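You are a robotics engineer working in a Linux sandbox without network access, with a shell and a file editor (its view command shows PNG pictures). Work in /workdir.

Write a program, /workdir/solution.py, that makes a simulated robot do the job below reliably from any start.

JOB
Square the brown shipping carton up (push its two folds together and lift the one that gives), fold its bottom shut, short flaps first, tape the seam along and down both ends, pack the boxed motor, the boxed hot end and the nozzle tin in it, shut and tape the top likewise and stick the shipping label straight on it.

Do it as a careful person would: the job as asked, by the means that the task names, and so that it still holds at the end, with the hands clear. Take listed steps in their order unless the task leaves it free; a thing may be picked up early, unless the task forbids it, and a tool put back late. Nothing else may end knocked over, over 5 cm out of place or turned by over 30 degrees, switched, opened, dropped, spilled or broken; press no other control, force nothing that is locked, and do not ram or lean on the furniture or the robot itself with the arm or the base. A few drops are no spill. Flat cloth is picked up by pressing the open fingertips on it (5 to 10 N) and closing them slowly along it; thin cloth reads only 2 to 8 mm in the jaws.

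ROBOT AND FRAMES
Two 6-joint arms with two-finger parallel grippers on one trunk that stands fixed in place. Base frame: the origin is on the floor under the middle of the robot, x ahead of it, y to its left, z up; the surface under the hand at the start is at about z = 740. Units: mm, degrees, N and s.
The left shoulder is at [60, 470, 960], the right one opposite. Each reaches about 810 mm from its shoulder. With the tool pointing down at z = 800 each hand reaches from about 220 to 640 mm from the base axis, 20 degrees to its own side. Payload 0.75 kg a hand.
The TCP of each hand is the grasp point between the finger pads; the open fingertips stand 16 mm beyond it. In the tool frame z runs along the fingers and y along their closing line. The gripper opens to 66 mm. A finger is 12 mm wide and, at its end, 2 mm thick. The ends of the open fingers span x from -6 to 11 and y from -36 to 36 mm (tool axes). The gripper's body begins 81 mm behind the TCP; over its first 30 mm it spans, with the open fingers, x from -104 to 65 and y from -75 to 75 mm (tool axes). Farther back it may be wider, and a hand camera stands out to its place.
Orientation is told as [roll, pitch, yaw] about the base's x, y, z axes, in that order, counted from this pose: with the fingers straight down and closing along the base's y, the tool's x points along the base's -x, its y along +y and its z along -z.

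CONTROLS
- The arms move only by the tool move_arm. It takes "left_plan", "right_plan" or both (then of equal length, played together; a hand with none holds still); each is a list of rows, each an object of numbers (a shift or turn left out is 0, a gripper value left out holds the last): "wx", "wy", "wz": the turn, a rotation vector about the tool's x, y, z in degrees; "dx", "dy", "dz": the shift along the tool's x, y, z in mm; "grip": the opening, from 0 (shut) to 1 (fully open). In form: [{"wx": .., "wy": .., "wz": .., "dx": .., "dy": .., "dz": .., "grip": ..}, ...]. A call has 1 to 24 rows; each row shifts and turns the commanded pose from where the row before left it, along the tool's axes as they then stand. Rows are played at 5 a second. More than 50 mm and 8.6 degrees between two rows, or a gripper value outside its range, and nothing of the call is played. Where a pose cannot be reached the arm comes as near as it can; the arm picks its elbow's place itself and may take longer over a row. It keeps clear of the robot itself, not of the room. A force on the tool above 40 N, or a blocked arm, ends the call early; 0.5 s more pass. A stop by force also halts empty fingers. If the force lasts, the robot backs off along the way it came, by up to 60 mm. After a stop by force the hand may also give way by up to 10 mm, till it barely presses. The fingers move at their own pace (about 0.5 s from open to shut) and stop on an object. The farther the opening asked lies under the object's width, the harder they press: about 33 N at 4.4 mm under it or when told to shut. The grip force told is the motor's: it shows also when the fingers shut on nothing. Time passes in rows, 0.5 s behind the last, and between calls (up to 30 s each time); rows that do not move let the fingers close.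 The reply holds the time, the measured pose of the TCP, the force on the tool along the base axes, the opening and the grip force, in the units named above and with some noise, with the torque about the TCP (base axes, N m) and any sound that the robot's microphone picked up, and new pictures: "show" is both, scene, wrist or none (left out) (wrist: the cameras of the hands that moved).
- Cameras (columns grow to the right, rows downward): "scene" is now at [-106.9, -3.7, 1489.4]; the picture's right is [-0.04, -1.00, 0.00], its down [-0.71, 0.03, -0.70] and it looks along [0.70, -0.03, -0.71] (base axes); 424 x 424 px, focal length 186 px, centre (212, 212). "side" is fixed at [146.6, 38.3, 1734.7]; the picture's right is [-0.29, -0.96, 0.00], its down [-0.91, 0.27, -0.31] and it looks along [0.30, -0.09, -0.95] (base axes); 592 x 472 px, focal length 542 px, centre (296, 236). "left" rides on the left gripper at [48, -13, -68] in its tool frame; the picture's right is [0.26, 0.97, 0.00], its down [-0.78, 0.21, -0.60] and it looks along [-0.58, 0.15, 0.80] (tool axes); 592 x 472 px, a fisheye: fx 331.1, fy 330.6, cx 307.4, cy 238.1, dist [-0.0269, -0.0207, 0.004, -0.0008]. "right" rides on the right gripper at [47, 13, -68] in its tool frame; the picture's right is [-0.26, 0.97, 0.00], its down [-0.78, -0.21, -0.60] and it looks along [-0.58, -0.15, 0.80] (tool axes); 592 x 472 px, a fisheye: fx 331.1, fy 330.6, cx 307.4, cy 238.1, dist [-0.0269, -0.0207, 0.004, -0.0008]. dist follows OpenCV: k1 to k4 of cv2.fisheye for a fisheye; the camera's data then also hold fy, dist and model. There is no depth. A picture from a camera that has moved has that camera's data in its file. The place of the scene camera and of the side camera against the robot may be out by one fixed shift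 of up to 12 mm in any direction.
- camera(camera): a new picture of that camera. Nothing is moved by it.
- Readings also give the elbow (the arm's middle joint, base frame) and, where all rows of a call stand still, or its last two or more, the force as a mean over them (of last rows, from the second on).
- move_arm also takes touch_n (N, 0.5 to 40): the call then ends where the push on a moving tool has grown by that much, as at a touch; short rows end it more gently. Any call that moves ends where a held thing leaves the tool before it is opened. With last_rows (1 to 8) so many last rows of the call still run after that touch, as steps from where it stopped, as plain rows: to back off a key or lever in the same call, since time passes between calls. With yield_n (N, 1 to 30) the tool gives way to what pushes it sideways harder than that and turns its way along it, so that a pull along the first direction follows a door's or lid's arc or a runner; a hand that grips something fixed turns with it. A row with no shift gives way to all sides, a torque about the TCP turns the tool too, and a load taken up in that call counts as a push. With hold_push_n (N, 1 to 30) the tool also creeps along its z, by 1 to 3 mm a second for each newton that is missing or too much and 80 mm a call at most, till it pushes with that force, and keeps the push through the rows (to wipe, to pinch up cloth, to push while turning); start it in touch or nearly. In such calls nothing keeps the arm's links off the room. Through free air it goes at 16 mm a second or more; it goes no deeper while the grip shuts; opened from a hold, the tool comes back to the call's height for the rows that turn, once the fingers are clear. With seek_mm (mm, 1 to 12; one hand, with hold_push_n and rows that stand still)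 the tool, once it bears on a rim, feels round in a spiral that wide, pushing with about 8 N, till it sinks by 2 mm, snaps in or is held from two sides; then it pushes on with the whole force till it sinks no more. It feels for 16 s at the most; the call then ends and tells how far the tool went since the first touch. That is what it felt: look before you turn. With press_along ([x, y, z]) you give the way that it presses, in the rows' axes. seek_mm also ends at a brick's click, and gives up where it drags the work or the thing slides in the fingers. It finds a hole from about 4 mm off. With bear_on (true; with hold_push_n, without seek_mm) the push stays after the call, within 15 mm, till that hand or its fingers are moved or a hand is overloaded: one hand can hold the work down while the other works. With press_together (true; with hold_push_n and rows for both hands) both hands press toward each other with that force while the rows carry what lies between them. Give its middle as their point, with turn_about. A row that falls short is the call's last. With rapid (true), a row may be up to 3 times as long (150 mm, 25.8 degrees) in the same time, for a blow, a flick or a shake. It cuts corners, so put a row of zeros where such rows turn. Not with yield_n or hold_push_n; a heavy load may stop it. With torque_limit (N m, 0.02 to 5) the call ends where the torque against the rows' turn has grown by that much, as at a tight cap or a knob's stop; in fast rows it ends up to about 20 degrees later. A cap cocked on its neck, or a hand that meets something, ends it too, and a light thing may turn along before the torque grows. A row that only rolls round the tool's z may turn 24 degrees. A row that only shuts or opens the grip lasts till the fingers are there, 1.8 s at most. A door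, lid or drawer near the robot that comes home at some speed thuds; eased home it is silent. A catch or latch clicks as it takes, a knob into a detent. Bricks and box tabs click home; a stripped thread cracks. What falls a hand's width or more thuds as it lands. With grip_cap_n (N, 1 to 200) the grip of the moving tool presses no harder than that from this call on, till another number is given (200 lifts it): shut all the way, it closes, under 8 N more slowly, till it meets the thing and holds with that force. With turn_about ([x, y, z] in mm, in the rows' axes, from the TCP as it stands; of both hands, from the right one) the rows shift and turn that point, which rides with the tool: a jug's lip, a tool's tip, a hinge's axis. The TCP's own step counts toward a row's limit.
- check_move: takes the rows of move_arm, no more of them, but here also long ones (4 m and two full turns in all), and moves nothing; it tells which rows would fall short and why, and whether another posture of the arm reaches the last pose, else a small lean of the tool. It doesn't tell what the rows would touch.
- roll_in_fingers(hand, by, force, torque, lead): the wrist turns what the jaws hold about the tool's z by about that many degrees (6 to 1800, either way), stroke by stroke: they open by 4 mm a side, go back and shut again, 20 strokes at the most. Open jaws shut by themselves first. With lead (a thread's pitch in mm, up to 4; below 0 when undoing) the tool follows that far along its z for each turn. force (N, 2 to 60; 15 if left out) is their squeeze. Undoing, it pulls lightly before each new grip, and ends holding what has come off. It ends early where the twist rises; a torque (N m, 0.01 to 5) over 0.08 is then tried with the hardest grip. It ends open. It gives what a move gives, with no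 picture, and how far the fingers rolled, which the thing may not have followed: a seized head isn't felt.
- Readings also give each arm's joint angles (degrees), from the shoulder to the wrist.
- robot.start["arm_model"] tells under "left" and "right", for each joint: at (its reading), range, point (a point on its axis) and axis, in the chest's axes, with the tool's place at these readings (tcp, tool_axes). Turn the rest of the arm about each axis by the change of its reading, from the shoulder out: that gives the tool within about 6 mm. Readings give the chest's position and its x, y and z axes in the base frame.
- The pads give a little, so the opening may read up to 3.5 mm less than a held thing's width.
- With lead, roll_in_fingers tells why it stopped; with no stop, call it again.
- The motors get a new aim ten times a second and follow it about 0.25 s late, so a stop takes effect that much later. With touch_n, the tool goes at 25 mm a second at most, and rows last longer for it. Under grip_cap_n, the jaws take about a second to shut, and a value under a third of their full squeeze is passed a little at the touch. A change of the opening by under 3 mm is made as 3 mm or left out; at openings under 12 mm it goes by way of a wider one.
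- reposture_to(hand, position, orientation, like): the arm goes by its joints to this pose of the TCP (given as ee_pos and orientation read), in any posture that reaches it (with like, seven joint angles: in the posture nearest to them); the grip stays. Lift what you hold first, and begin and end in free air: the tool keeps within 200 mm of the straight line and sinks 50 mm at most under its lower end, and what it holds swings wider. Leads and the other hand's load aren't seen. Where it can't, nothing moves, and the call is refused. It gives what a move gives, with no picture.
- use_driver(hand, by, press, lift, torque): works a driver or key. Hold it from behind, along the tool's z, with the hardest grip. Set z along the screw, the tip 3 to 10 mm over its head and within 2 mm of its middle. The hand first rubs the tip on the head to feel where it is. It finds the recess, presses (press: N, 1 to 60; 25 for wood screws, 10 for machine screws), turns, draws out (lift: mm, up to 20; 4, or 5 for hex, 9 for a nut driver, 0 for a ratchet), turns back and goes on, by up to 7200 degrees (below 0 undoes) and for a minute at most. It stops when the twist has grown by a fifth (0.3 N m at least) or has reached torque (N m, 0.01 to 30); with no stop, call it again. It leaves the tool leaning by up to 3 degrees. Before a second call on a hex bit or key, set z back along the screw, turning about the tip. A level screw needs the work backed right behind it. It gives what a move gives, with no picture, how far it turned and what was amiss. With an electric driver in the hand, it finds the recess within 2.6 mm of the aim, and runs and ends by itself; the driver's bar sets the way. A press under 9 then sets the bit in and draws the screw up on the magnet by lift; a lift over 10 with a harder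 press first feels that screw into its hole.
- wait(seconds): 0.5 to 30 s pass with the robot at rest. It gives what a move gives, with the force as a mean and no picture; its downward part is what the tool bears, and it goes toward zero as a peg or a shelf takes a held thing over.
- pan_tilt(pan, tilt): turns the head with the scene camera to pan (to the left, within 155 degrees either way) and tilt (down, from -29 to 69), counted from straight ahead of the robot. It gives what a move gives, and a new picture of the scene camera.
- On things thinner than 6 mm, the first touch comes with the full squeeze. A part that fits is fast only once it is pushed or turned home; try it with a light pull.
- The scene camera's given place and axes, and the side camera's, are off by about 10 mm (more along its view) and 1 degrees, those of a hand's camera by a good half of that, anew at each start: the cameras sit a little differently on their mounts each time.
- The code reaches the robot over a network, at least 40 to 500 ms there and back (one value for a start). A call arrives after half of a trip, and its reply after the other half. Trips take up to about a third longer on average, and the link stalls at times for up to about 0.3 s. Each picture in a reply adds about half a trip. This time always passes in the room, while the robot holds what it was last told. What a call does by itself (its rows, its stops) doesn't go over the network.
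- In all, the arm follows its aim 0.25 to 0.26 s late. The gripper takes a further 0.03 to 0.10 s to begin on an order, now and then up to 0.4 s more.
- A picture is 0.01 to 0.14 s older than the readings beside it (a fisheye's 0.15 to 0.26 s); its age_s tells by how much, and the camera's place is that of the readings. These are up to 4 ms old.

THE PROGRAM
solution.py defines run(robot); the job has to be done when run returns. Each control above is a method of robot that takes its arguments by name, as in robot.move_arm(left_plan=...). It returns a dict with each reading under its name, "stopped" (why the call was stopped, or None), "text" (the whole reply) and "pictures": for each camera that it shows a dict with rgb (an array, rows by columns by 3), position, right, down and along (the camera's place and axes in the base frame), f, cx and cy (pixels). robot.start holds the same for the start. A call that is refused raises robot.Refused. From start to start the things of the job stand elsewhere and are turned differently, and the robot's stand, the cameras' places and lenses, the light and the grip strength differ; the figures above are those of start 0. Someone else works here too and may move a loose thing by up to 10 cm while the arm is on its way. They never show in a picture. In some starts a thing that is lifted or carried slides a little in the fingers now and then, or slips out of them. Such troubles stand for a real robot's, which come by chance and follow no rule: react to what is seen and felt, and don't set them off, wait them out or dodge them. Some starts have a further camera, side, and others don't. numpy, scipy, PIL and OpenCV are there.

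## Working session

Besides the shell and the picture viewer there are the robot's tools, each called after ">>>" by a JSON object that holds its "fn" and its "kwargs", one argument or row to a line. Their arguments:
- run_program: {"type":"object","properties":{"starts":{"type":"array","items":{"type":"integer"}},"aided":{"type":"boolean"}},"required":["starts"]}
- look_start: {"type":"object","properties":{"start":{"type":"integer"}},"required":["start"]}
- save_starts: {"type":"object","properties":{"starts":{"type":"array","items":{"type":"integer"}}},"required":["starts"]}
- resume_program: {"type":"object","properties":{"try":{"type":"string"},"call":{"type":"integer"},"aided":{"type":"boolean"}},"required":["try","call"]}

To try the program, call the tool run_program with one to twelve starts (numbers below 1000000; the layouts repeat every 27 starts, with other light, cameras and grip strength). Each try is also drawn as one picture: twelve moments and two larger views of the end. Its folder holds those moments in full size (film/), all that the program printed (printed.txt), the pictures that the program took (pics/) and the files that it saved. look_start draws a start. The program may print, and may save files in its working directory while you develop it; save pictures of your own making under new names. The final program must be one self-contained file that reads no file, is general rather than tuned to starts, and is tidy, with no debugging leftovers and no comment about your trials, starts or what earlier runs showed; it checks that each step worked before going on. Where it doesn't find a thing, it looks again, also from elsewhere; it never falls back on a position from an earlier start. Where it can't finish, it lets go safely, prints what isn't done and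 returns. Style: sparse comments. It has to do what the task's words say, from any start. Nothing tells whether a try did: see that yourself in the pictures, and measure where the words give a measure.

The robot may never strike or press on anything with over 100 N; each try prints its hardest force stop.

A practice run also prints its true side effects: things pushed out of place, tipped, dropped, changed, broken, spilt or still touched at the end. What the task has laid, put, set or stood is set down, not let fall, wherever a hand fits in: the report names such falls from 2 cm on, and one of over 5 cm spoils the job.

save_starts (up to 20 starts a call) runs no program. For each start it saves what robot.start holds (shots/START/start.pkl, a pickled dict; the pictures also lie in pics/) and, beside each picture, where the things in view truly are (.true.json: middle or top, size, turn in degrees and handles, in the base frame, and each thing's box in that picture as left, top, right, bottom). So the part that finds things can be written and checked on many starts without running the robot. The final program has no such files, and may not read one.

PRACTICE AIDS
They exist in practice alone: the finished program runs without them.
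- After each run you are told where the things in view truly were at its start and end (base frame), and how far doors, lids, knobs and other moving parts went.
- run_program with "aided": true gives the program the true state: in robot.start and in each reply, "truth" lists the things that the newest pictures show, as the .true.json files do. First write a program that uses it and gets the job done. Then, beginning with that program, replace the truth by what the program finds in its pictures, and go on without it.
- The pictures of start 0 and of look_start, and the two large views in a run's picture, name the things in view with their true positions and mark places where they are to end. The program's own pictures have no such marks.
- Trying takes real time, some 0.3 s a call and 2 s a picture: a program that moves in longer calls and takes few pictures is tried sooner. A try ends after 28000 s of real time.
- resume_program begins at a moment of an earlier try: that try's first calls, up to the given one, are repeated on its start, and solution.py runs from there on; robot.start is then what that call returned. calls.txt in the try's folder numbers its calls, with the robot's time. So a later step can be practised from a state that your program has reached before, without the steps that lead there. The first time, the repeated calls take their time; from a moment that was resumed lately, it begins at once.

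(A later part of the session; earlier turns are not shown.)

>>> {"fn": "run_program", "kwargs": {
  "starts": [1,2,5,6,8,9],
  "aided": true
}}

```text
start 1: the program ran to its end; ended at 84 s after 45 calls; force stops 0; side effects: carton left is still touched; carton back bottom is still touched; picture: runs/094_start1/film.png
truly, at the start (base frame, mm): boxed motor middle [514.0, 315.0, 775.0], turned -84.0 degrees; brown shipping carton inside top [369.0, 76.0, 818.0], turned -96.0 degrees; boxed hot end middle [422.0, 313.0, 769.0], turned -93.0 degrees; nozzle tin middle [332.0, 306.0, 766.0], turned -89.0 degrees; shipping label middle [439.0, -452.0, 829.0], turned -79.0 degrees; brown shipping carton back bottom flap middle [309.0, -68.0, 751.0], turned to 0.0 degrees (shut 90.0, open 0.0); brown shipping carton back wall middle [398.0, -78.0, 751.0], turned to 178.0 degrees (shut 90.0, open 0.0); brown shipping carton front bottom flap middle [325.0, 81.0, 742.0], turned to 0.0 degrees (shut 90.0, open 0.0); brown shipping carton back top flap middle [486.0, -87.0, 751.0], turned to 0.0 degrees (shut 90.0, open 0.0); brown shipping carton left bottom flap middle [332.0, 115.0, 748.0], turned to 0.0 degrees (shut 90.0, open 0.0); brown shipping carton left wall middle [417.0, 106.0, 748.0], turned to 2.0 degrees (shut 90.0, open 0.0); brown shipping carton front top flap middle [502.0, 62.0, 742.0], turned to 0.0 degrees (shut 90.0, open 0.0); brown shipping carton left top flap middle [501.0, 98.0, 748.0], turned to 0.0 degrees (shut 90.0, open 0.0); red tape gun middle [471.0, -294.0, 783.0], turned 13.0 degrees; order board middle [424.0, 313.0, 747.0], turned -89.0 degrees; packing tool board middle [490.0, -373.0, 747.0], turned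 -79.0 degrees
truly, at the end (base frame, mm): brown shipping carton middle [549.0, 31.0, 777.0], turned -88.0 degrees; boxed motor middle [514.0, 315.0, 775.0], turned -84.0 degrees; brown shipping carton inside top [503.0, 54.0, 850.0], turned -88.0 degrees; boxed hot end middle [422.0, 313.0, 769.0], turned -93.0 degrees; nozzle tin middle [332.0, 306.0, 766.0], turned -89.0 degrees; shipping label middle [439.0, -452.0, 829.0], turned -79.0 degrees; brown shipping carton left wall middle [547.0, 76.0, 789.0], turned to 16.5 degrees (shut 90.0, open 0.0); brown shipping carton right bottom flap middle [471.0, -138.0, 857.0], turned to -0.0 degrees (shut 90.0, open 0.0); brown shipping carton back bottom flap middle [465.0, -92.0, 871.0], turned to -3.7 degrees (shut 90.0, open 0.0); brown shipping carton left bottom flap middle [462.0, 72.0, 788.0], turned to 0.4 degrees (shut 90.0, open 0.0); brown shipping carton left top flap middle [632.0, 79.0, 789.0], turned to -0.4 degrees (shut 90.0, open 0.0); brown shipping carton front bottom flap middle [460.0, 28.0, 777.0], turned to -0.3 degrees (shut 90.0, open 0.0); brown shipping carton front top flap middle [638.0, 35.0, 778.0], turned to 0.8 degrees (shut 90.0, open 0.0); brown shipping carton right wall middle [556.0, -134.0, 857.0], turned to 16.5 degrees (shut 90.0, open 0.0); brown shipping carton back wall middle [554.0, -89.0, 868.0], turned to 163.5 degrees (shut 90.0, open 0.0); red tape gun middle [471.0, -294.0, 783.0], turned 13.0 degrees
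truly, parts that move: brown shipping carton back bottom flap turns from 90 (shut) to 0 (open) degrees: 0 at the start, -24.6 to 0 on the way, -3.7 at the end; brown shipping carton back wall turns from 90 (shut) to 0 (open) degrees: 178 at the start, 161.9 to 178 on the way, 163.5 at the end; brown shipping carton front bottom flap turns from 90 (shut) to 0 (open) degrees: 0 at the start, -1.9 to 0.1 on the way, -0.3 at the end; brown shipping carton back top flap turns from 90 (shut) to 0 (open) degrees: 0 at the start, -0.3 to 0 on the way, -0.3 at the end; brown shipping carton left bottom flap turns from 90 (shut) to 0 (open) degrees: 0 at the start, 0 to 0.4 on the way, 0.4 at the end; brown shipping carton left wall turns from 90 (shut) to 0 (open) degrees: 2 at the start, 2 to 18.1 on the way, 16.5 at the end; brown shipping carton front top flap turns from 90 (shut) to 0 (open) degrees: 0 at the start, 0 to 0.8 on the way, 0.8 at the end; brown shipping carton left top flap turns from 90 (shut) to 0 (open) degrees: 0 at the start, -0.4 to 0 on the way, -0.4 at the end
FAIL Trouble('the carton did not open') ['exp:1285', 'open_tube:846']
cpu 4

start 2: the program ran to its end; ended at 101 s after 47 calls; force stops 0; side effects: carton left is still touched; carton back bottom is still touched; picture: runs/094_start2/film.png
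truly, at the start (base frame, mm): brown shipping carton middle [457.0, 70.0, 742.0], turned -94.0 degrees; boxed motor middle [539.0, 323.0, 775.0], turned -107.0 degrees; brown shipping carton inside top [412.0, 74.0, 818.0], turned -94.0 degrees; boxed hot end middle [454.0, 357.0, 769.0], turned -116.0 degrees; nozzle tin middle [369.0, 387.0, 766.0], turned -112.0 degrees; shipping label middle [385.0, -443.0, 829.0], turned -91.0 degrees; brown shipping carton back bottom flap middle [356.0, -73.0, 751.0], turned to 0.0 degrees (shut 90.0, open 0.0); brown shipping carton back wall middle [445.0, -79.0, 751.0], turned to 178.0 degrees (shut 90.0, open 0.0); brown shipping carton front bottom flap middle [368.0, 77.0, 742.0], turned to 0.0 degrees (shut 90.0, open 0.0); brown shipping carton left bottom flap middle [375.0, 112.0, 748.0], turned to 0.0 degrees (shut 90.0, open 0.0); brown shipping carton back top flap middle [534.0, -86.0, 751.0], turned to 0.0 degrees (shut 90.0, open 0.0); brown shipping carton left wall middle [459.0, 105.0, 748.0], turned to 2.0 degrees (shut 90.0, open 0.0); red tape gun middle [450.0, -295.0, 783.0], turned 1.0 degrees; brown shipping carton front top flap middle [545.0, 63.0, 742.0], turned to 0.0 degrees (shut 90.0, open 0.0); brown shipping carton left top flap middle [544.0, 99.0, 748.0], turned to 0.0 degrees (shut 90.0, open 0.0); order board middle [456.0, 356.0, 747.0], turned -112.0 degrees
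truly, at the end (base frame, mm): brown shipping carton middle [544.0, 24.0, 777.0], turned -88.0 degrees; boxed motor middle [539.0, 323.0, 775.0], turned -107.0 degrees; brown shipping carton inside top [498.0, 47.0, 849.0], turned -88.0 degrees; boxed hot end middle [454.0, 357.0, 769.0], turned -116.0 degrees; nozzle tin middle [369.0, 387.0, 766.0], turned -112.0 degrees; shipping label middle [385.0, -443.0, 829.0], turned -91.0 degrees; brown shipping carton left wall middle [542.0, 70.0, 790.0], turned to 18.1 degrees (shut 90.0, open 0.0); brown shipping carton right bottom flap middle [465.0, -144.0, 857.0], turned to -0.1 degrees (shut 90.0, open 0.0); brown shipping carton back bottom flap middle [460.0, -98.0, 872.0], turned to -3.4 degrees (shut 90.0, open 0.0); brown shipping carton left bottom flap middle [457.0, 67.0, 790.0], turned to 0.0 degrees (shut 90.0, open 0.0); brown shipping carton left top flap middle [627.0, 73.0, 790.0], turned to -0.6 degrees (shut 90.0, open 0.0); brown shipping carton front bottom flap middle [455.0, 21.0, 777.0], turned to -0.3 degrees (shut 90.0, open 0.0); brown shipping carton front top flap middle [633.0, 28.0, 777.0], turned to 1.0 degrees (shut 90.0, open 0.0); brown shipping carton right wall middle [550.0, -141.0, 857.0], turned to 18.1 degrees (shut 90.0, open 0.0); brown shipping carton back wall middle [548.0, -95.0, 870.0], turned to 162.0 degrees (shut 90.0, open 0.0); red tape gun middle [450.0, -295.0, 783.0], turned 1.0 degrees
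truly, parts that move: brown shipping carton back bottom flap turns from 90 (shut) to 0 (open) degrees: 0 at the start, -23.3 to 0 on the way, -3.4 at the end; brown shipping carton back wall turns from 90 (shut) to 0 (open) degrees: 178 at the start, 161.9 to 178 on the way, 162 at the end; brown shipping carton front bottom flap turns from 90 (shut) to 0 (open) degrees: 0 at the start, -2.4 to 0.1 on the way, -0.3 at the end; brown shipping carton left bottom flap turns from 90 (shut) to 0 (open) degrees: 0 at the start, 0 to 0 on the way, 0 at the end; brown shipping carton back top flap turns from 90 (shut) to 0 (open) degrees: 0 at the start, -0.5 to 0 on the way, -0.5 at the end; brown shipping carton left wall turns from 90 (shut) to 0 (open) degrees: 2 at the start, 2 to 18.1 on the way, 18.1 at the end; brown shipping carton front top flap turns from 90 (shut) to 0 (open) degrees: 0 at the start, 0 to 1 on the way, 1 at the end; brown shipping carton left top flap turns from 90 (shut) to 0 (open) degrees: 0 at the start, -0.6 to 0 on the way, -0.6 at the end
FAIL Trouble('the carton did not open') ['exp:1285', 'open_tube:846']
cpu 4

start 5: the program ran to its end; ended at 378 s after 158 calls; force stops 1, the hardest at 48 N; side effects: ct gun is still touched; ct label feed is still touched; picture: runs/094_start5/film.png
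truly, at the start (base frame, mm): boxed motor middle [531.0, 355.0, 775.0], turned -70.0 degrees; brown shipping carton inside top [424.0, 67.0, 818.0], turned -102.0 degrees; boxed hot end middle [442.0, 332.0, 769.0], turned -79.0 degrees; nozzle tin middle [356.0, 305.0, 766.0], turned -75.0 degrees; shipping label middle [424.0, -455.0, 829.0], turned -88.0 degrees; brown shipping carton back bottom flap middle [349.0, -71.0, 751.0], turned to 0.0 degrees (shut 90.0, open 0.0); brown shipping carton back wall middle [436.0, -89.0, 751.0], turned to 178.0 degrees (shut 90.0, open 0.0); brown shipping carton front bottom flap middle [380.0, 76.0, 742.0], turned to 0.0 degrees (shut 90.0, open 0.0); brown shipping carton left bottom flap middle [391.0, 110.0, 748.0], turned to 0.0 degrees (shut 90.0, open 0.0); brown shipping carton back top flap middle [523.0, -107.0, 751.0], turned to 0.0 degrees (shut 90.0, open 0.0); brown shipping carton left wall middle [474.0, 92.0, 748.0], turned to 2.0 degrees (shut 90.0, open 0.0); order board middle [444.0, 332.0, 747.0], turned -75.0 degrees; brown shipping carton front top flap middle [554.0, 40.0, 742.0], turned to 0.0 degrees (shut 90.0, open 0.0); brown shipping carton left top flap middle [558.0, 75.0, 748.0], turned to 0.0 degrees (shut 90.0, open 0.0); red tape gun middle [480.0, -303.0, 783.0], turned 4.0 degrees; packing tool board middle [486.0, -384.0, 747.0], turned -88.0 degrees
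truly, at the end (base frame, mm): brown shipping carton middle [356.0, -102.0, 866.0], turned -37.0 degrees; boxed motor middle [531.0, 355.0, 775.0], turned -70.0 degrees; brown shipping carton inside top [403.0, -41.0, 911.0], turned -37.0 degrees; boxed hot end middle [442.0, 332.0, 769.0], turned -79.0 degrees; nozzle tin middle [356.0, 305.0, 766.0], turned -75.0 degrees; shipping label middle [424.0, -455.0, 829.0], turned -88.0 degrees; red tape gun middle [480.0, -307.0, 789.0], turned 5.0 degrees; packing tool board middle [486.0, -384.0, 747.0], turned -88.0 degrees; label feeder middle [450.0, -453.0, 791.0], turned -88.0 degrees; brown shipping carton right top flap middle [494.0, -111.0, 782.0], turned to -0.5 degrees (shut 90.0, open 0.0); brown shipping carton front top flap middle [356.0, -102.0, 778.0], turned to 0.2 degrees (shut 90.0, open 0.0); brown shipping carton right bottom flap middle [465.0, -86.0, 913.0], turned to 90.0 degrees (shut 90.0, open 0.0); brown shipping carton front bottom flap middle [379.0, -72.0, 917.0], turned to 90.3 degrees (shut 90.0, open 0.0); order board middle [444.0, 332.0, 747.0], turned -75.0 degrees; brown shipping carton back bottom flap middle [431.0, -14.0, 917.0], turned to 90.3 degrees (shut 90.0, open 0.0); brown shipping carton back top flap middle [454.0, 16.0, 778.0], turned to 1.0 degrees (shut 90.0, open 0.0)
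truly, parts that move: brown shipping carton back bottom flap turns from 90 (shut) to 0 (open) degrees: 0 at the start, -24.3 to 90.4 on the way, 90.3 at the end; brown shipping carton back wall turns from 90 (shut) to 0 (open) degrees: 178 at the start, 45 to 178 on the way, 92.6 at the end; brown shipping carton front bottom flap turns from 90 (shut) to 0 (open) degrees: 0 at the start, -2.8 to 90.4 on the way, 90.3 at the end; brown shipping carton left bottom flap turns from 90 (shut) to 0 (open) degrees: 0 at the start, -0.4 to 155.3 on the way, 90 at the end; brown shipping carton back top flap turns from 90 (shut) to 0 (open) degrees: 0 at the start, -2.6 to 3.9 on the way, 1 at the end; brown shipping carton left wall turns from 90 (shut) to 0 (open) degrees: 2 at the start, 2 to 135 on the way, 87.4 at the end; brown shipping carton front top flap turns from 90 (shut) to 0 (open) degrees: 0 at the start, -4.8 to 3 on the way, 0.2 at the end; brown shipping carton left top flap turns from 90 (shut) to 0 (open) degrees: 0 at the start, -1 to 0 on the way, -1 at the end
FAIL Trouble('an arm was stopped in row 8 (right hand): the force on the tool passed its limit at 48 N (the readings are from after the ['exp:1288', 'tape_seam:1158', 'put_gun_back:1024', 'move:405', 'go:381', 'play:1262', 'play:363']
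cpu 48

start 6: the program ran to its end; ended at 84 s after 45 calls; force stops 0; side effects: carton left is still touched; carton back bottom is still touched; picture: runs/094_start6/film.png
truly, at the start (base frame, mm): boxed motor middle [518.0, 357.0, 775.0], turned -86.0 degrees; brown shipping carton inside top [369.0, 89.0, 818.0], turned -85.0 degrees; boxed hot end middle [426.0, 358.0, 769.0], turned -95.0 degrees; nozzle tin middle [336.0, 355.0, 766.0], turned -91.0 degrees; shipping label middle [391.0, -400.0, 829.0], turned -92.0 degrees; brown shipping carton back bottom flap middle [337.0, -64.0, 751.0], turned to 0.0 degrees (shut 90.0, open 0.0); brown shipping carton back wall middle [426.0, -56.0, 751.0], turned to 178.0 degrees (shut 90.0, open 0.0); brown shipping carton front bottom flap middle [325.0, 86.0, 742.0], turned to 0.0 degrees (shut 90.0, open 0.0); brown shipping carton left bottom flap middle [326.0, 121.0, 748.0], turned to 0.0 degrees (shut 90.0, open 0.0); brown shipping carton left wall middle [410.0, 128.0, 748.0], turned to 2.0 degrees (shut 90.0, open 0.0); brown shipping carton back top flap middle [514.0, -49.0, 751.0], turned to 0.0 degrees (shut 90.0, open 0.0); brown shipping carton front top flap middle [502.0, 100.0, 742.0], turned to 0.0 degrees (shut 90.0, open 0.0); brown shipping carton left top flap middle [495.0, 135.0, 748.0], turned to 0.0 degrees (shut 90.0, open 0.0); red tape gun middle [459.0, -253.0, 783.0], turned 0.0 degrees; order board middle [428.0, 358.0, 747.0], turned -91.0 degrees; packing tool board middle [458.0, -334.0, 747.0], turned -92.0 degrees
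truly, at the end (base frame, mm): brown shipping carton middle [549.0, 34.0, 783.0], turned -86.0 degrees; boxed motor middle [518.0, 357.0, 775.0], turned -86.0 degrees; brown shipping carton inside top [502.0, 60.0, 854.0], turned -86.0 degrees; boxed hot end middle [426.0, 358.0, 769.0], turned -95.0 degrees; nozzle tin middle [336.0, 355.0, 766.0], turned -91.0 degrees; shipping label middle [391.0, -400.0, 829.0], turned -92.0 degrees; brown shipping carton left wall middle [546.0, 74.0, 784.0], turned to 9.1 degrees (shut 90.0, open 0.0); brown shipping carton right bottom flap middle [476.0, -137.0, 863.0], turned to -0.1 degrees (shut 90.0, open 0.0); brown shipping carton back bottom flap middle [469.0, -97.0, 867.0], turned to -4.4 degrees (shut 90.0, open 0.0); brown shipping carton left bottom flap middle [461.0, 68.0, 784.0], turned to 0.4 degrees (shut 90.0, open 0.0); brown shipping carton front bottom flap middle [460.0, 28.0, 783.0], turned to -0.3 degrees (shut 90.0, open 0.0); brown shipping carton left top flap middle [631.0, 80.0, 784.0], turned to -0.5 degrees (shut 90.0, open 0.0); brown shipping carton front top flap middle [637.0, 41.0, 784.0], turned to 0.9 degrees (shut 90.0, open 0.0); brown shipping carton right wall middle [560.0, -132.0, 864.0], turned to 9.1 degrees (shut 90.0, open 0.0); brown shipping carton back wall middle [558.0, -92.0, 864.0], turned to 170.9 degrees (shut 90.0, open 0.0); red tape gun middle [459.0, -253.0, 783.0], turned 0.0 degrees
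truly, parts that move: brown shipping carton back bottom flap turns from 90 (shut) to 0 (open) degrees: 0 at the start, -23.7 to 0 on the way, -4.4 at the end; brown shipping carton back wall turns from 90 (shut) to 0 (open) degrees: 178 at the start, 161.8 to 178 on the way, 170.9 at the end; brown shipping carton front bottom flap turns from 90 (shut) to 0 (open) degrees: 0 at the start, -2.1 to 0.1 on the way, -0.3 at the end; brown shipping carton left bottom flap turns from 90 (shut) to 0 (open) degrees: 0 at the start, 0 to 0.4 on the way, 0.4 at the end; brown shipping carton left wall turns from 90 (shut) to 0 (open) degrees: 2 at the start, 2 to 18.2 on the way, 9.1 at the end; brown shipping carton back top flap turns from 90 (shut) to 0 (open) degrees: 0 at the start, -0.4 to 0 on the way, -0.4 at the end; brown shipping carton front top flap turns from 90 (shut) to 0 (open) degrees: 0 at the start, 0 to 0.9 on the way, 0.9 at the end; brown shipping carton left top flap turns from 90 (shut) to 0 (open) degrees: 0 at the start, -0.5 to 0 on the way, -0.5 at the end
FAIL Trouble('the carton did not open') ['exp:1285', 'open_tube:846']
cpu 4

start 8: the program ran to its end; ended at 86 s after 47 calls; force stops 0; side effects: carton left is still touched; carton back bottom is still touched; picture: runs/094_start8/film.png
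truly, at the start (base frame, mm): brown shipping carton middle [424.0, 63.0, 742.0], turned -89.0 degrees; boxed motor middle [571.0, 329.0, 775.0], turned -93.0 degrees; brown shipping carton inside top [379.0, 62.0, 818.0], turned -89.0 degrees; boxed hot end middle [480.0, 343.0, 769.0], turned -102.0 degrees; nozzle tin middle [390.0, 352.0, 766.0], turned -98.0 degrees; shipping label middle [432.0, -454.0, 829.0], turned -81.0 degrees; brown shipping carton back bottom flap middle [337.0, -89.0, 751.0], turned to 0.0 degrees (shut 90.0, open 0.0); brown shipping carton back wall middle [426.0, -87.0, 751.0], turned to 178.0 degrees (shut 90.0, open 0.0); brown shipping carton front bottom flap middle [335.0, 61.0, 742.0], turned to 0.0 degrees (shut 90.0, open 0.0); brown shipping carton left bottom flap middle [338.0, 96.0, 748.0], turned to 0.0 degrees (shut 90.0, open 0.0); brown shipping carton back top flap middle [515.0, -86.0, 751.0], turned to 0.0 degrees (shut 90.0, open 0.0); brown shipping carton left wall middle [423.0, 98.0, 748.0], turned to 2.0 degrees (shut 90.0, open 0.0); brown shipping carton front top flap middle [513.0, 64.0, 742.0], turned to 0.0 degrees (shut 90.0, open 0.0); brown shipping carton left top flap middle [508.0, 99.0, 748.0], turned to 0.0 degrees (shut 90.0, open 0.0); red tape gun middle [471.0, -297.0, 783.0], turned 11.0 degrees; order board middle [482.0, 342.0, 747.0], turned -98.0 degrees
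truly, at the end (base frame, mm): brown shipping carton middle [555.0, 25.0, 780.0], turned -84.0 degrees; boxed motor middle [571.0, 329.0, 775.0], turned -93.0 degrees; brown shipping carton inside top [508.0, 47.0, 852.0], turned -84.0 degrees; boxed hot end middle [480.0, 343.0, 769.0], turned -102.0 degrees; nozzle tin middle [390.0, 352.0, 766.0], turned -98.0 degrees; shipping label middle [432.0, -454.0, 829.0], turned -81.0 degrees; brown shipping carton left wall middle [551.0, 70.0, 790.0], turned to 16.3 degrees (shut 90.0, open 0.0); brown shipping carton right bottom flap middle [488.0, -147.0, 863.0], turned to -0.0 degrees (shut 90.0, open 0.0); brown shipping carton back bottom flap middle [479.0, -102.0, 875.0], turned to -3.7 degrees (shut 90.0, open 0.0); brown shipping carton left bottom flap middle [466.0, 61.0, 790.0], turned to 0.0 degrees (shut 90.0, open 0.0); brown shipping carton left top flap middle [635.0, 79.0, 790.0], turned to -0.7 degrees (shut 90.0, open 0.0); brown shipping carton front bottom flap middle [467.0, 16.0, 780.0], turned to -0.2 degrees (shut 90.0, open 0.0); brown shipping carton front top flap middle [644.0, 35.0, 781.0], turned to 1.3 degrees (shut 90.0, open 0.0); brown shipping carton right wall middle [572.0, -138.0, 863.0], turned to 16.3 degrees (shut 90.0, open 0.0); brown shipping carton back wall middle [568.0, -93.0, 873.0], turned to 163.8 degrees (shut 90.0, open 0.0); red tape gun middle [471.0, -297.0, 783.0], turned 11.0 degrees
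truly, parts that move: brown shipping carton back bottom flap turns from 90 (shut) to 0 (open) degrees: 0 at the start, -24.8 to 0 on the way, -3.7 at the end; brown shipping carton back wall turns from 90 (shut) to 0 (open) degrees: 178 at the start, 163 to 178 on the way, 163.8 at the end; brown shipping carton front bottom flap turns from 90 (shut) to 0 (open) degrees: 0 at the start, -2.8 to 0.1 on the way, -0.2 at the end; brown shipping carton left bottom flap turns from 90 (shut) to 0 (open) degrees: 0 at the start, 0 to 0 on the way, 0 at the end; brown shipping carton back top flap turns from 90 (shut) to 0 (open) degrees: 0 at the start, -0.7 to 0 on the way, -0.7 at the end; brown shipping carton left wall turns from 90 (shut) to 0 (open) degrees: 2 at the start, 2 to 17 on the way, 16.3 at the end; brown shipping carton front top flap turns from 90 (shut) to 0 (open) degrees: 0 at the start, 0 to 1.3 on the way, 1.3 at the end; brown shipping carton left top flap turns from 90 (shut) to 0 (open) degrees: 0 at the start, -0.7 to 0 on the way, -0.7 at the end
FAIL Trouble('the carton did not open') ['exp:1285', 'open_tube:846']
cpu 4

start 9: the program ran to its end; ended at 203 s after 98 calls; force stops 0; side effects: carton back bottom is still touched; carton front bottom is still touched; picture: runs/094_start9/film.png
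truly, at the start (base frame, mm): boxed motor middle [547.0, 327.0, 775.0], turned -80.0 degrees; brown shipping carton inside top [384.0, 54.0, 818.0], turned -85.0 degrees; boxed hot end middle [456.0, 318.0, 769.0], turned -89.0 degrees; nozzle tin middle [366.0, 306.0, 766.0], turned -85.0 degrees; shipping label middle [407.0, -447.0, 829.0], turned -92.0 degrees; brown shipping carton back bottom flap middle [354.0, -99.0, 751.0], turned to 0.0 degrees (shut 90.0, open 0.0); brown shipping carton front bottom flap middle [340.0, 50.0, 742.0], turned to 0.0 degrees (shut 90.0, open 0.0); brown shipping carton left bottom flap middle [341.0, 86.0, 748.0], turned to 0.0 degrees (shut 90.0, open 0.0); brown shipping carton back wall middle [442.0, -91.0, 751.0], turned to 178.0 degrees (shut 90.0, open 0.0); brown shipping carton left wall middle [425.0, 94.0, 748.0], turned to 2.0 degrees (shut 90.0, open 0.0); order board middle [458.0, 318.0, 747.0], turned -85.0 degrees; brown shipping carton back top flap middle [531.0, -82.0, 751.0], turned to 0.0 degrees (shut 90.0, open 0.0); brown shipping carton left top flap middle [510.0, 101.0, 748.0], turned to 0.0 degrees (shut 90.0, open 0.0); brown shipping carton front top flap middle [517.0, 67.0, 742.0], turned to 0.0 degrees (shut 90.0, open 0.0); red tape gun middle [473.0, -300.0, 783.0], turned 0.0 degrees
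truly, at the end (base frame, mm): brown shipping carton middle [360.0, -91.0, 866.0], turned -39.0 degrees; boxed motor middle [547.0, 327.0, 775.0], turned -80.0 degrees; brown shipping carton inside top [409.0, -32.0, 911.0], turned -39.0 degrees; boxed hot end middle [456.0, 318.0, 769.0], turned -89.0 degrees; nozzle tin middle [366.0, 306.0, 766.0], turned -85.0 degrees; shipping label middle [407.0, -447.0, 829.0], turned -92.0 degrees; brown shipping carton back bottom flap middle [456.0, 18.0, 954.0], turned to 12.7 degrees (shut 90.0, open 0.0); brown shipping carton front bottom flap middle [376.0, -72.0, 946.0], turned to 40.5 degrees (shut 90.0, open 0.0); brown shipping carton right bottom flap middle [468.0, -80.0, 917.0], turned to 84.3 degrees (shut 90.0, open 0.0); brown shipping carton left bottom flap middle [353.0, 13.0, 915.0], turned to 87.7 degrees (shut 90.0, open 0.0); brown shipping carton back wall middle [461.0, 25.0, 866.0], turned to 91.6 degrees (shut 90.0, open 0.0); brown shipping carton right wall middle [497.0, -105.0, 866.0], turned to 88.4 degrees (shut 90.0, open 0.0); brown shipping carton left wall middle [324.0, 38.0, 866.0], turned to 88.4 degrees (shut 90.0, open 0.0); brown shipping carton back top flap middle [460.0, 24.0, 778.0], turned to 2.1 degrees (shut 90.0, open 0.0); brown shipping carton front top flap middle [360.0, -91.0, 778.0], turned to 0.7 degrees (shut 90.0, open 0.0); brown shipping carton right top flap middle [497.0, -105.0, 782.0], turned to -1.3 degrees (shut 90.0, open 0.0)
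truly, parts that move: brown shipping carton back bottom flap turns from 90 (shut) to 0 (open) degrees: 0 at the start, -24.5 to 12.7 on the way, 12.7 at the end; brown shipping carton front bottom flap turns from 90 (shut) to 0 (open) degrees: 0 at the start, -2.4 to 40.6 on the way, 40.5 at the end; brown shipping carton left bottom flap turns from 90 (shut) to 0 (open) degrees: 0 at the start, -0.8 to 155 on the way, 87.7 at the end; brown shipping carton back wall turns from 90 (shut) to 0 (open) degrees: 178 at the start, 45 to 178 on the way, 91.6 at the end; brown shipping carton left wall turns from 90 (shut) to 0 (open) degrees: 2 at the start, 2 to 135 on the way, 88.4 at the end; brown shipping carton back top flap turns from 90 (shut) to 0 (open) degrees: 0 at the start, -0.6 to 3.7 on the way, 2.1 at the end; brown shipping carton left top flap turns from 90 (shut) to 0 (open) degrees: 0 at the start, -0.6 to 0 on the way, -0.6 at the end; brown shipping carton front top flap turns from 90 (shut) to 0 (open) degrees: 0 at the start, -5.7 to 2.9 on the way, 0.7 at the end
FAIL Trouble('an arm was stopped in row 21 (left hand): the arm was blocked (hand on something outside); the commanded pose is now the  ['exp:1287', 'fold_shut:948', 'repeat:750', 'fold_long_flaps:941', 'bend_in:916', 'both:726', 'go:381', 'play:1262', 'play:363']
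cpu 34
```

```bash
cd /workdir && sed -n '/MARK flat/,$p' runs/094_start1/log.txt | cut -c1-170; echo; sed -n '/MARK flat/,/MARK stood/p' runs/094_start5/log.txt | cut -c1-170 | sed -n 16,40p
```

```text
MARK flat 17
#18 l at[498 74 846] e[-1 1 -2][0 -0 -0] F[-11 10 0] q[42 49 55 0 67 -3] w65.9
#18 r at[383 -66 843] e[-1 -2 -4][-1 0 0] F[0 1 3] q[63 29 104 -69 35 15] w66.0
 T 18  a=2 c[514 14 746] l-92/0 hz0.00
#19 l at[495 76 779] e[-3 4 -2][1 0 -0] F[1 -1 4] q[42 54 59 0 58 -3] w65.9
#19 r at[375 -68 787] e[-2 -2 -0][-0 0 -0] F[1 1 3] q[67 40 109 -101 44 52] w66.0
 T 19  a=2 c[514 14 746] l-92/0 hz0.00
#23 r at[377 -69 782] e[0 -3 -2][-0 0 -0] F[-2 -5 5] q[67 41 109 -102 44 53] w66.0
 T 23  a=2 c[514 14 746] l-92/0 hz0.00
#24 r at[377 -66 780] e[0 -0 -1][0 0 -0] F[-2 -5 5] q[67 41 108 -103 44 54] w66.0
 T 24  a=2 c[514 14 746] l-92/0 hz0.00
#25 r at[378 -65 780] e[1 1 2][0 -0 -0] F[-5 -9 9] q[67 41 108 -103 44 54] w65.7
 T 25  a=2 c[514 14 746] l-92/0 hz0.00
#26 r at[378 -65 779] e[1 1 4][0 -0 0] F[-8 -11 13] q[67 42 108 -103 44 54] w65.5
 T 26  a=2 c[514 14 746] l-92/0 hz0.00
#27 l at[496 74 768] e[7 -6 20][-1 -1 -1] F[-4 5 24] q[42 56 57 1 58 -4] w65.9
#27 r at[382 -66 779] e[-1 1 -2][0 -0 0] F[-1 -0 -6] q[66 41 107 -103 43 53] w65.9
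 T 27  a=2 c[514 14 746] l-92/0 hz0.00
#31 r at[395 -66 795] e[-7 3 -2][-0 1 0] F[-1 2 1] q[66 43 108 -111 51 60] w66.0
 T 31 bb=-8 a=2 c[516 14 746] l-91/0 hz-0.00
#32 r at[417 -99 793] e[-9 5 -5][-0 1 1] F[2 9 -12] q[61 42 113 -122 52 67] w66.0
 T 32 bb=-9 a=2 c[525 19 746] l-88/0 hz0.00
#33 r at[417 -101 783] e[-3 1 3][2 0 -1] F[-9 -9 1] q[60 41 112 -116 46 64] w3.3
 T 33 bb=-23 a=2 c[528 22 746] l-87/0 hz0.00
#34 l at[501 73 852] e[2 1 -6][1 1 -0] F[6 -5 -5] q[42 50 51 1 70 -4] w65.9
 T 34 bb=-24 a=2 c[528 26 747] l-87/-0 hz-0.01
#36 l at[368 34 884] e[-0 2 -5][1 -0 -0] F[4 -9 -5] q[66 25 109 -96 33 -148] w65.9
 T 36 bb=-24 a=2 c[530 26 747] l-86/0 hz-0.01
#37 l at[380 32 802] e[1 1 1][-0 -0 0] F[-2 5 4] q[65 38 108 -114 36 -127] w65.9
 T 37 bb=-24 a=2 c[530 26 747] l-86/0 hz-0.01
#38 l at[424 29 780] e[3 -1 6][-0 -1 0] F[-6 8 11] q[60 44 101 -120 33 -125] w65.5
 T 38 bb=-25 fb=-2 a=2 c[532 24 747] l-86/0 hz-0.01
#39 l at[430 3 789] e[10 -0 15][-2 -1 1] F[-5 11 16] q[61 46 95 -114 33 -132] w66.0
#39 r at[421 -119 821] e[4 -16 -13][-2 2 -2] F[2 -3 -4] q[62 47 115 -127 75 74] w2.9
 T 39 bb=-8 fb=-2 a=18 c[537 1 778] l-87/3 hz-0.01
#40 l at[361 116 885] e[-0 4 -4][0 0 0] F[2 -5 -6] q[62 15 127 -113 32 -132] w65.9
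 T 40 bb=-8 fb=-2 a=12 c[522 23 799] l-84/3 hz0.07
#43 l at[513 216 871] e[-0 1 -2][-0 0 0] F[-10 4 0] q[20 33 82 30 60 5] w0.0
 T 43 bb=-8 fb=-2 a=12 c[523 24 803] l-84/2 hz0.07
#44 l at[511 180 811] e[-0 -0 -2][-0 0 0] F[-8 5 3] q[24 41 81 32 52 4] w0.0
 T 44 bb=-8 fb=-2 a=12 c[523 24 803] l-84/2 hz0.07
#45 l at[537 99 793] e[43 50 2][0 -1 6] F[-5 19 9] q[24 53 74 68 49 -19] w0.0
#45 r at[432 -133 888] e[16 -30 -9][-4 0 -5] F[-0 -6 -8] q[60 37 118 -125 74 66] w5.8
 T 45 bb=-4 a=16 c[551 -29 823] l-88/19 hz0.00
FAIL Trouble('the carton did not open') ['exp:1285', 'open_tube:846']
MARK end 45
cpu 4

#28 r at[377 -68 778] e[-1 3 6][-0 -1 1] F[-9 -11 14] q[67 41 109 -106 44 55] w65.3
 T 28  a=2 c[522 11 746] l-92/-0 hz0.00
#29 l at[498 72 770] e[8 -4 23][-2 -2 0] F[-11 11 23] q[42 55 57 0 58 -3] w65.9
#29 r at[383 -70 779] e[-1 1 -1][-0 0 0] F[-0 -2 -5] q[66 41 109 -105 43 54] w66.0
 T 29  a=2 c[522 11 746] l-92/0 hz0.00
#33 r at[398 -70 796] e[-5 3 0][0 1 1] F[-0 2 1] q[65 42 110 -114 50 62] w66.0
 T 33 bb=-11 a=2 c[524 11 746] l-91/0 hz0.00
#34 r at[420 -102 793] e[-8 7 -4][-0 1 1] F[3 9 -12] q[60 42 114 -124 52 68] w66.0
 T 34 bb=-9 a=2 c[534 18 746] l-88/0 hz-0.00
#35 r at[420 -106 783] e[-2 1 4][1 0 -1] F[-7 -8 -0] q[59 41 113 -118 45 65] w3.1
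 T 35 bb=-24 a=2 c[537 20 746] l-86/0 hz0.00
#36 l at[499 70 855] e[1 1 -3][0 -0 0] F[2 -3 -4] q[42 49 53 0 68 -2] w66.0
 T 36 bb=-24 a=2 c[537 24 747] l-85/0 hz-0.01
#38 l at[368 29 883] e[-1 2 -6][1 0 -0] F[3 -8 -6] q[67 26 108 -94 34 -150] w66.0
 T 38 bb=-24 a=2 c[539 24 748] l-85/0 hz-0.02
#39 l at[379 28 801] e[0 1 0][-0 -0 0] F[-2 5 4] q[66 39 106 -112 36 -129] w66.0
 T 39 bb=-24 a=2 c[539 24 748] l-85/0 hz-0.02
#40 l at[423 23 783] e[2 -3 9][-0 -1 0] F[-6 9 14] q[61 45 100 -117 33 -128] w65.2
 T 40 bb=-24 fb=-3 a=2 c[542 21 748] l-85/-0 hz-0.02
#41 l at[429 -4 794] e[9 -3 20][-2 -1 1] F[-6 12 19] q[62 46 93 -110 33 -134] w66.0
#41 r at[426 -125 823] e[8 -18 -11][-2 2 -2] F[3 -1 -6] q[61 46 116 -129 74 75] w3.2
 T 41 bb=-9 fb=-2 a=17 c[549 -5 779] l-86/4 hz-0.02
#42 l at[360 109 885] e[-0 3 -4][1 0 -0] F[2 -6 -6] q[63 16 126 -110 33 -134] w66.0
 T 42 bb=-7 a=12 c[532 20 804] l-82/2 hz0.06
#45 l at[509 211 872] e[-2 -0 -2][-0 1 -0] F[-9 3 0] q[21 33 83 30 59 6] w0.0
```

```bash
cd /workdir && sed -n '/MARK flat/,/MARK stood/p' runs/094_start5/log.txt | cut -c1-170 | sed -n 41,48p; ls runs/093_start5 runs/093_start5/film; ls v | head -40
```

```text
 T 45 bb=-7 a=12 c[533 21 808] l-83/2 hz0.06
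#46 l at[510 176 811] e[-1 -0 -2][-0 0 -0] F[-8 4 3] q[24 41 81 32 52 5] w0.0
 T 46 bb=-6 a=12 c[534 20 806] l-83/2 hz0.04
#47 l at[511 66 789] e[17 19 -2][0 -0 2] F[-5 7 4] q[29 53 74 68 49 -19] w0.0
#47 r at[429 -126 896] e[11 -18 -1][-1 0 -3] F[2 -1 -6] q[60 35 119 -127 73 69] w2.5
 T 47 bb=-2 a=80 c[560 -66 819] l-88/1 hz0.01
#48 l at[509 216 908] e[-2 1 -6][0 1 0] F[2 -1 -6] q[22 30 79 23 65 12] w0.0
 T 48 bb=-6 a=58 c[549 -20 834] l-86/1 hz0.09
7:- Squaring works: open fingers on table at both folds, squeeze ~15 N, lift right hand on arc. Springs back a lot.
--
9:- Wall hinge limit 135 deg; after 135 rests at 72.5 (lying on long wall). Two-hand diagonal squeeze in the air works (run 007; fingertips hold on folds).
--
17:- Rolling both wrists while fingertips are on the folds does NOT turn the carton (run 015). Idea: V-grip on corners (fingers spread across the fold) for flip / overbend; pinch upper long flap to stand it up.
--
20:- Stand-up WORKS (run 017): left hand horizontal along tube axis, R=frame(h,-l), deep pinch on upper (back) wall via bottom opening (TCP ~10 past hinge; body pushes flap edge), lift, pitch 90 -> tool down. Wall hinge has friction (no sag at 74).
21:- Short flaps are blocked by long flaps while tube is skewed (run 019: closed fingertips at flap centres collapsed the tube). Need open fingers/squaring.
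--
23:- Open fingers on both short flaps of skewed (75) standing tube ALSO collapse it (run 022; fingers slide). Wall spring-back ~55 deg const (85->32,133->74). Idea: fold a short flap while lying & held square by pressing on top / while pinched. Right-hand stand-up works too (R=frame(h,l)); run 022 call 40 = standing.
--
26:- Hand camera has a collision body (~14 mm radius at (47,+-13,-68)): right hand tilt 25 at right fold hits tape roll; use tilt<=0.
--
--
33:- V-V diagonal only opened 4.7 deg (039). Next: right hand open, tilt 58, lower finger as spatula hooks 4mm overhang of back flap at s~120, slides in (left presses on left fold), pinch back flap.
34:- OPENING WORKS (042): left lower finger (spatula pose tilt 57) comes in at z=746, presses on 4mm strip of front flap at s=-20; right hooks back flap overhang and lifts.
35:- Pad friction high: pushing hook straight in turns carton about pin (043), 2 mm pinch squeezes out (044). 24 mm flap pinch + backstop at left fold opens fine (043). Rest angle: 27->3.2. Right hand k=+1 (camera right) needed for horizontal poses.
--
37:- 047 (src/exp_stand.py): flap pinch + left closed fingertip pushes left fold (from near side) to a=110, right presses down to 130 -> rest 81; stand-up with flap pinch OK. 047 call 50 = standing, right pinching back flap. dry.py = offline reach check.
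--
40:- 050: left short flap folds (roll 180, tip 27 mm from back wall): 101 -> springs to 53, M~0.5 Nm; locks tube at 87. call 87.
41:- 051: flap limit ~100 deg, short flaps rest 55. Edge press (finger side on top edge, 14 mm overpress, roll 0 tilt 60) folds a flap w/o 2nd hand (camera hits wall at 70). 60 N total buckles the standing flaps.
--
43:- 054: OVER-FOLD WORKS: closed tips, closing axis along carton length, aim(az+90,20), r=45, 22 mm past centre: flap to 130, held 30 s -> rests at 96. (call 118: right flap done)
--
46:- 056: the 96 was friction; true rest after 130 is 77 (no creep), still blocks long flaps. Need over-fold >=145 with both hands at once. call 140 = both at 77, hands parked, l=-47.
47:- 057: both-hand over-fold (cmd 170, r=42) -> 155 -> rests 96/90. Long flaps close by symmetric side push (8 N each), rest 53. call 151 short done, 160 long held, 163 released.
48:- 059/060: gun grasp aim(0,42,180) at gx=48, 12 deep: droops to t=50.5 and stops on bulge (exp_gun.py). Left open 48 straddling seam, aim(az,35), 10 mm over-press (~12 N) shuts both flaps. 060 call 177 gun vertical, 195 ready at start wall
--
56:- FLIP plan: step 1 two hands open on end walls, R=rot(l,phi)@aim(az+90+90k,45), phi +25 -> -65 while yaw -> -90 (grasp 35 toward front); step 2 right pinches upper flap and stands it up as before. Goods must be clear of over-fold: motor |s|<54, hot end <69, tin <81.
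57:- 070: LABEL press+release works (call 282 labelled). Flip with two open hands: right hand missed (hit something), left finger got caught -> force stops.
--
60:- 074: FLIP step 1 works (tilt 83, left open/right shut, 6 N, phi 0->-90) exp_flip.py; call 332 lying, opening toward robot.
--
62:- Idea: first short-flap fold with OPEN fingers (closing axis along l, outer pad edge on flap r~58, hands tilted out 25) = friction -> controls skew; V-grips on diagonal corners to reposition. Vision = oriented-edge model fit in 2 hand views + scene.
--
66:- 047's 40 N stop was the rail on the table (tilt 78 at z=24). Plan: lying open to 88 with left on left wall, stand up, V-squeeze folds to 130 standing.
runs/093_start5:
cal_1776_627.pkl
calls.txt
film
film.png
loc_101.pkl
loc_110.pkl
loc_113.pkl
loc_120.pkl
loc_123.pkl
loc_131.pkl
loc_165.pkl
loc_174.pkl
loc_186.pkl
loc_203.pkl
loc_207.pkl
loc_21.pkl
loc_211.pkl
loc_30.pkl
loc_66.pkl
loc_77.pkl
loc_92.pkl
log.pkl
log.txt
mark_110.pkl
mark_165.pkl
mark_186.pkl
mark_211.pkl
mark_30.pkl
mark_48.pkl
mark_66.pkl
mark_77.pkl
pics
printed.txt
solution.py

runs/093_start5/film:
00_0s.png
01_42s.png
02_78s.png
03_106s.png
04_137s.png
05_185s.png
06_226s.png
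07_299s.png
08_358s.png
09_474s.png
10_521s.png
11_544s.png
E0.npy
E1.npy
E2.npy
O.pkl
S.pkl
a.jpg
a.png
b.jpg
b.png
ba0.pkl
ba1.pkl
ba2.pkl
cal_023_start0.pkl
cal_023_start1.pkl
cal_023_start5032.pkl
g.jpg
m_023_start0.pkl
m_023_start1.pkl
m_023_start5032.pkl
```

View /workdir/runs/094_start1/film.png

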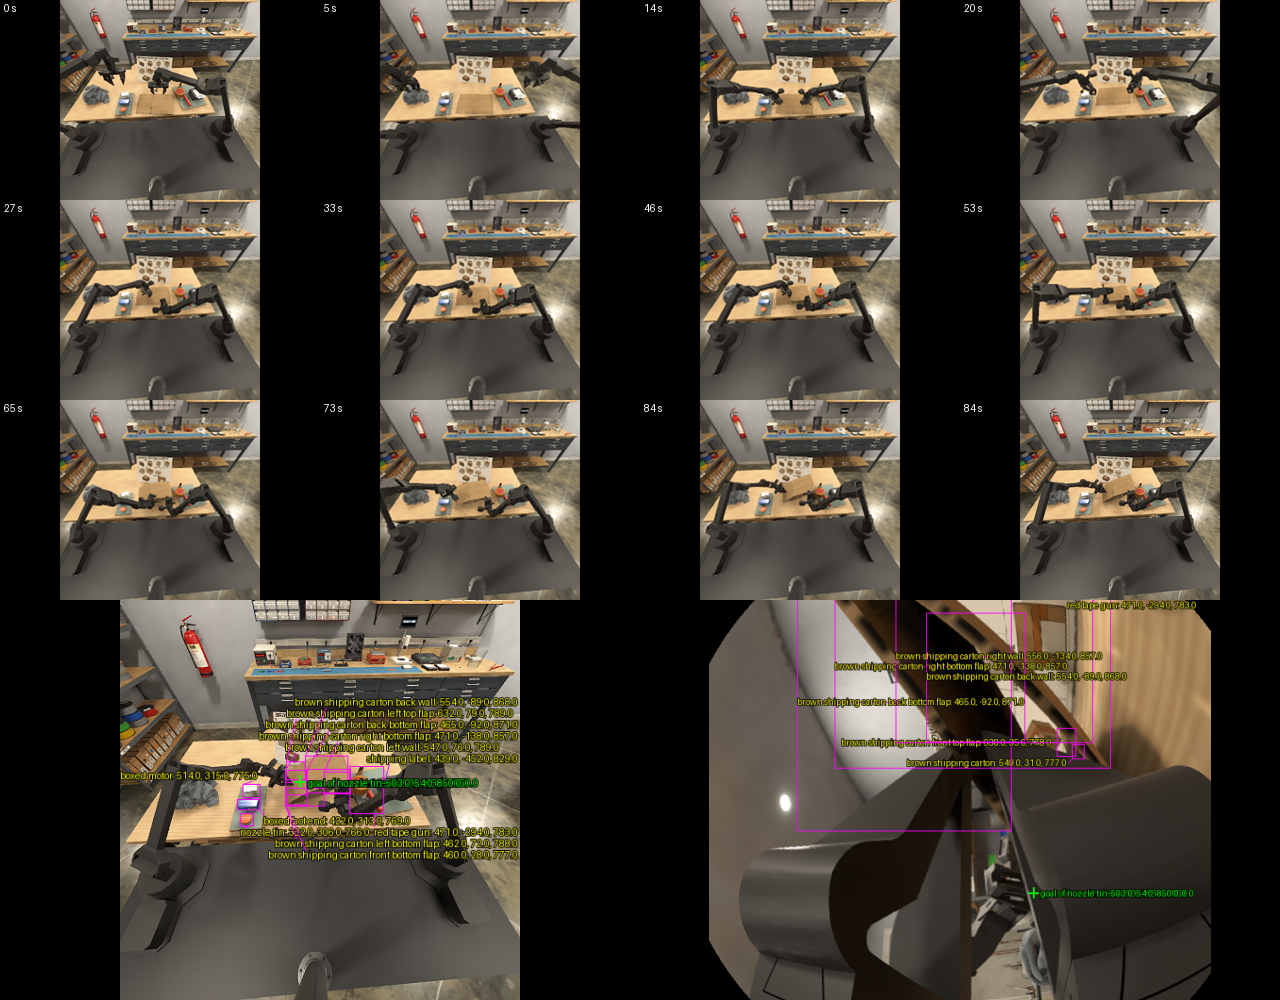

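```bash
cd /workdir; sed -n '/def take_back_flap/,/def push_folds/p' runs/093_start5/solution.py | head -48; sed -n '/MARK flat/,/MARK stood/p' runs/093_start5/log.txt | cut -c1-150 | tail -12
```

```text
    def take_back_flap(self):
        """The left hand pins the lowest layer while the right works a finger under the top one and pinches it."""
        c, s, turn = self.carton, dict(left=-75, right=95), dict(left=-25, right=10)

        def edge(hand, depth, z, tilt=57, slide=0, width=66):
            return blade(c, s[hand] + slide, turn[hand], depth, z + floor[hand], tilt, width)

        floor = dict(left=0, right=0)
        self.both(edge, (-18, 70, 45), swing=True, grip=1)
        self.both(edge, (-18, 8))
        self.settle(*HANDS)
        if not self.touch_down(*HANDS, depth=27):
            raise Trouble('the bench was not felt')
        floor = {h: self.pose(h).p[2] + self.pose(h).R[2] @ A(2.5, 36, 16) - BENCH for h in HANDS}
        self.go(left=edge('left', -12, 6.5), right=edge('right', -12, 2), speed=6)
        self.settle(*HANDS, within=1.2)
        self.move('left', edge('left', 7, 6.5), edge('left', 9, 3), edge('left', 10, -6), speed=5)
        self.move('right', *[edge('right', *step) for step in ((7, 1.5), (9, 9), (11, 20, 66))], speed=5)
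        self.move('right', *[edge('right', 17 + 7 * k, 20, 68, 5 if k % 2 else -30) for k in range(4)], speed=12)
        self.move('right', edge('right', 42, 45, 75, 5, 3), grip=0, speed=8, rest=3)
        return 1.2 < self.width('right') < 5

    def open_tube(self):
        """Pushes the left fold toward the right one while that side is lifted, and stands the tube up."""
        c = Place(self.carton.at(0, 12), self.carton.yaw + 3)

        def push(a, force=4, gap=0):
            way, out = c.along * cos(a) + Z * sin(a), Z * cos(a) - c.along * sin(a)
            point = c.at(-35 - 150 * cos(a), -20, CARD) + 35 * way + (CARD + gap) * out
            return self.pressing('left', tip(point, aim(c.yaw, 14 + 0.42 * a, -90)), -force * out)

        def lift(a):
            return blade(self.carton, 100, 10, 42, max(45, 3 + 150 * sin(a)), min(90, 70 + a / 2), 3)

        self.move('left', blade(c, -80, -25, -30, 10), blade(c, -120, -25, -40, 90, 45), speed=20)
        self.move('left', push(10, 0, 100), swing=True, grip=0)
        self.move('left', push(10, 0, 40))
        angles = range(20, 91, 10)
        self.go(left=[push(a) for a in angles], right=[lift(a) for a in angles], speed=12)
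        self.move('left', push(70, 0), push(45, 0), push(30, 0, 40), push(20, 0, 150), speed=20)
        self.park('left')
        start, end = self.aimed('right'), A(425, -80, BENCH + 249)
        path = []
        for k in (0, 15, 30, 45, 60, 75, 90):
            p = start.p + (end - start.p) * k / 90
            path.append(Pose(A(*p[:2], BENCH + 25 + 249 * sin(k) + 150 * cos(k)), rot(c.along, -k) @ start.R))
        self.move('right', *path, speed=20)
        down = Pose(end, path[-1].R)
MARK flat 30
#48 l at[415 86 782] e[4 -6 10][-1 -1 -0] F[-2 1 6] q[57 39 115 -135 38 -111] w65.6
#48 r at[420 -85 795] e[1 -2 3][1 -0 -0] F[4 2 1] q[64 48 106 -116 63 67] w2.5
 T  bb=-11 fb=-4 a=11 c[545 14 760] l-88/-0 hz-0.03
MARK pinched 48
#66 SEE upside_ [364 -9 740] -88 [47 0 0 0 0] m0.37 T   a=47 c[368 -11 866] l-88/-0 hz-1.00
MARK stood 66
```

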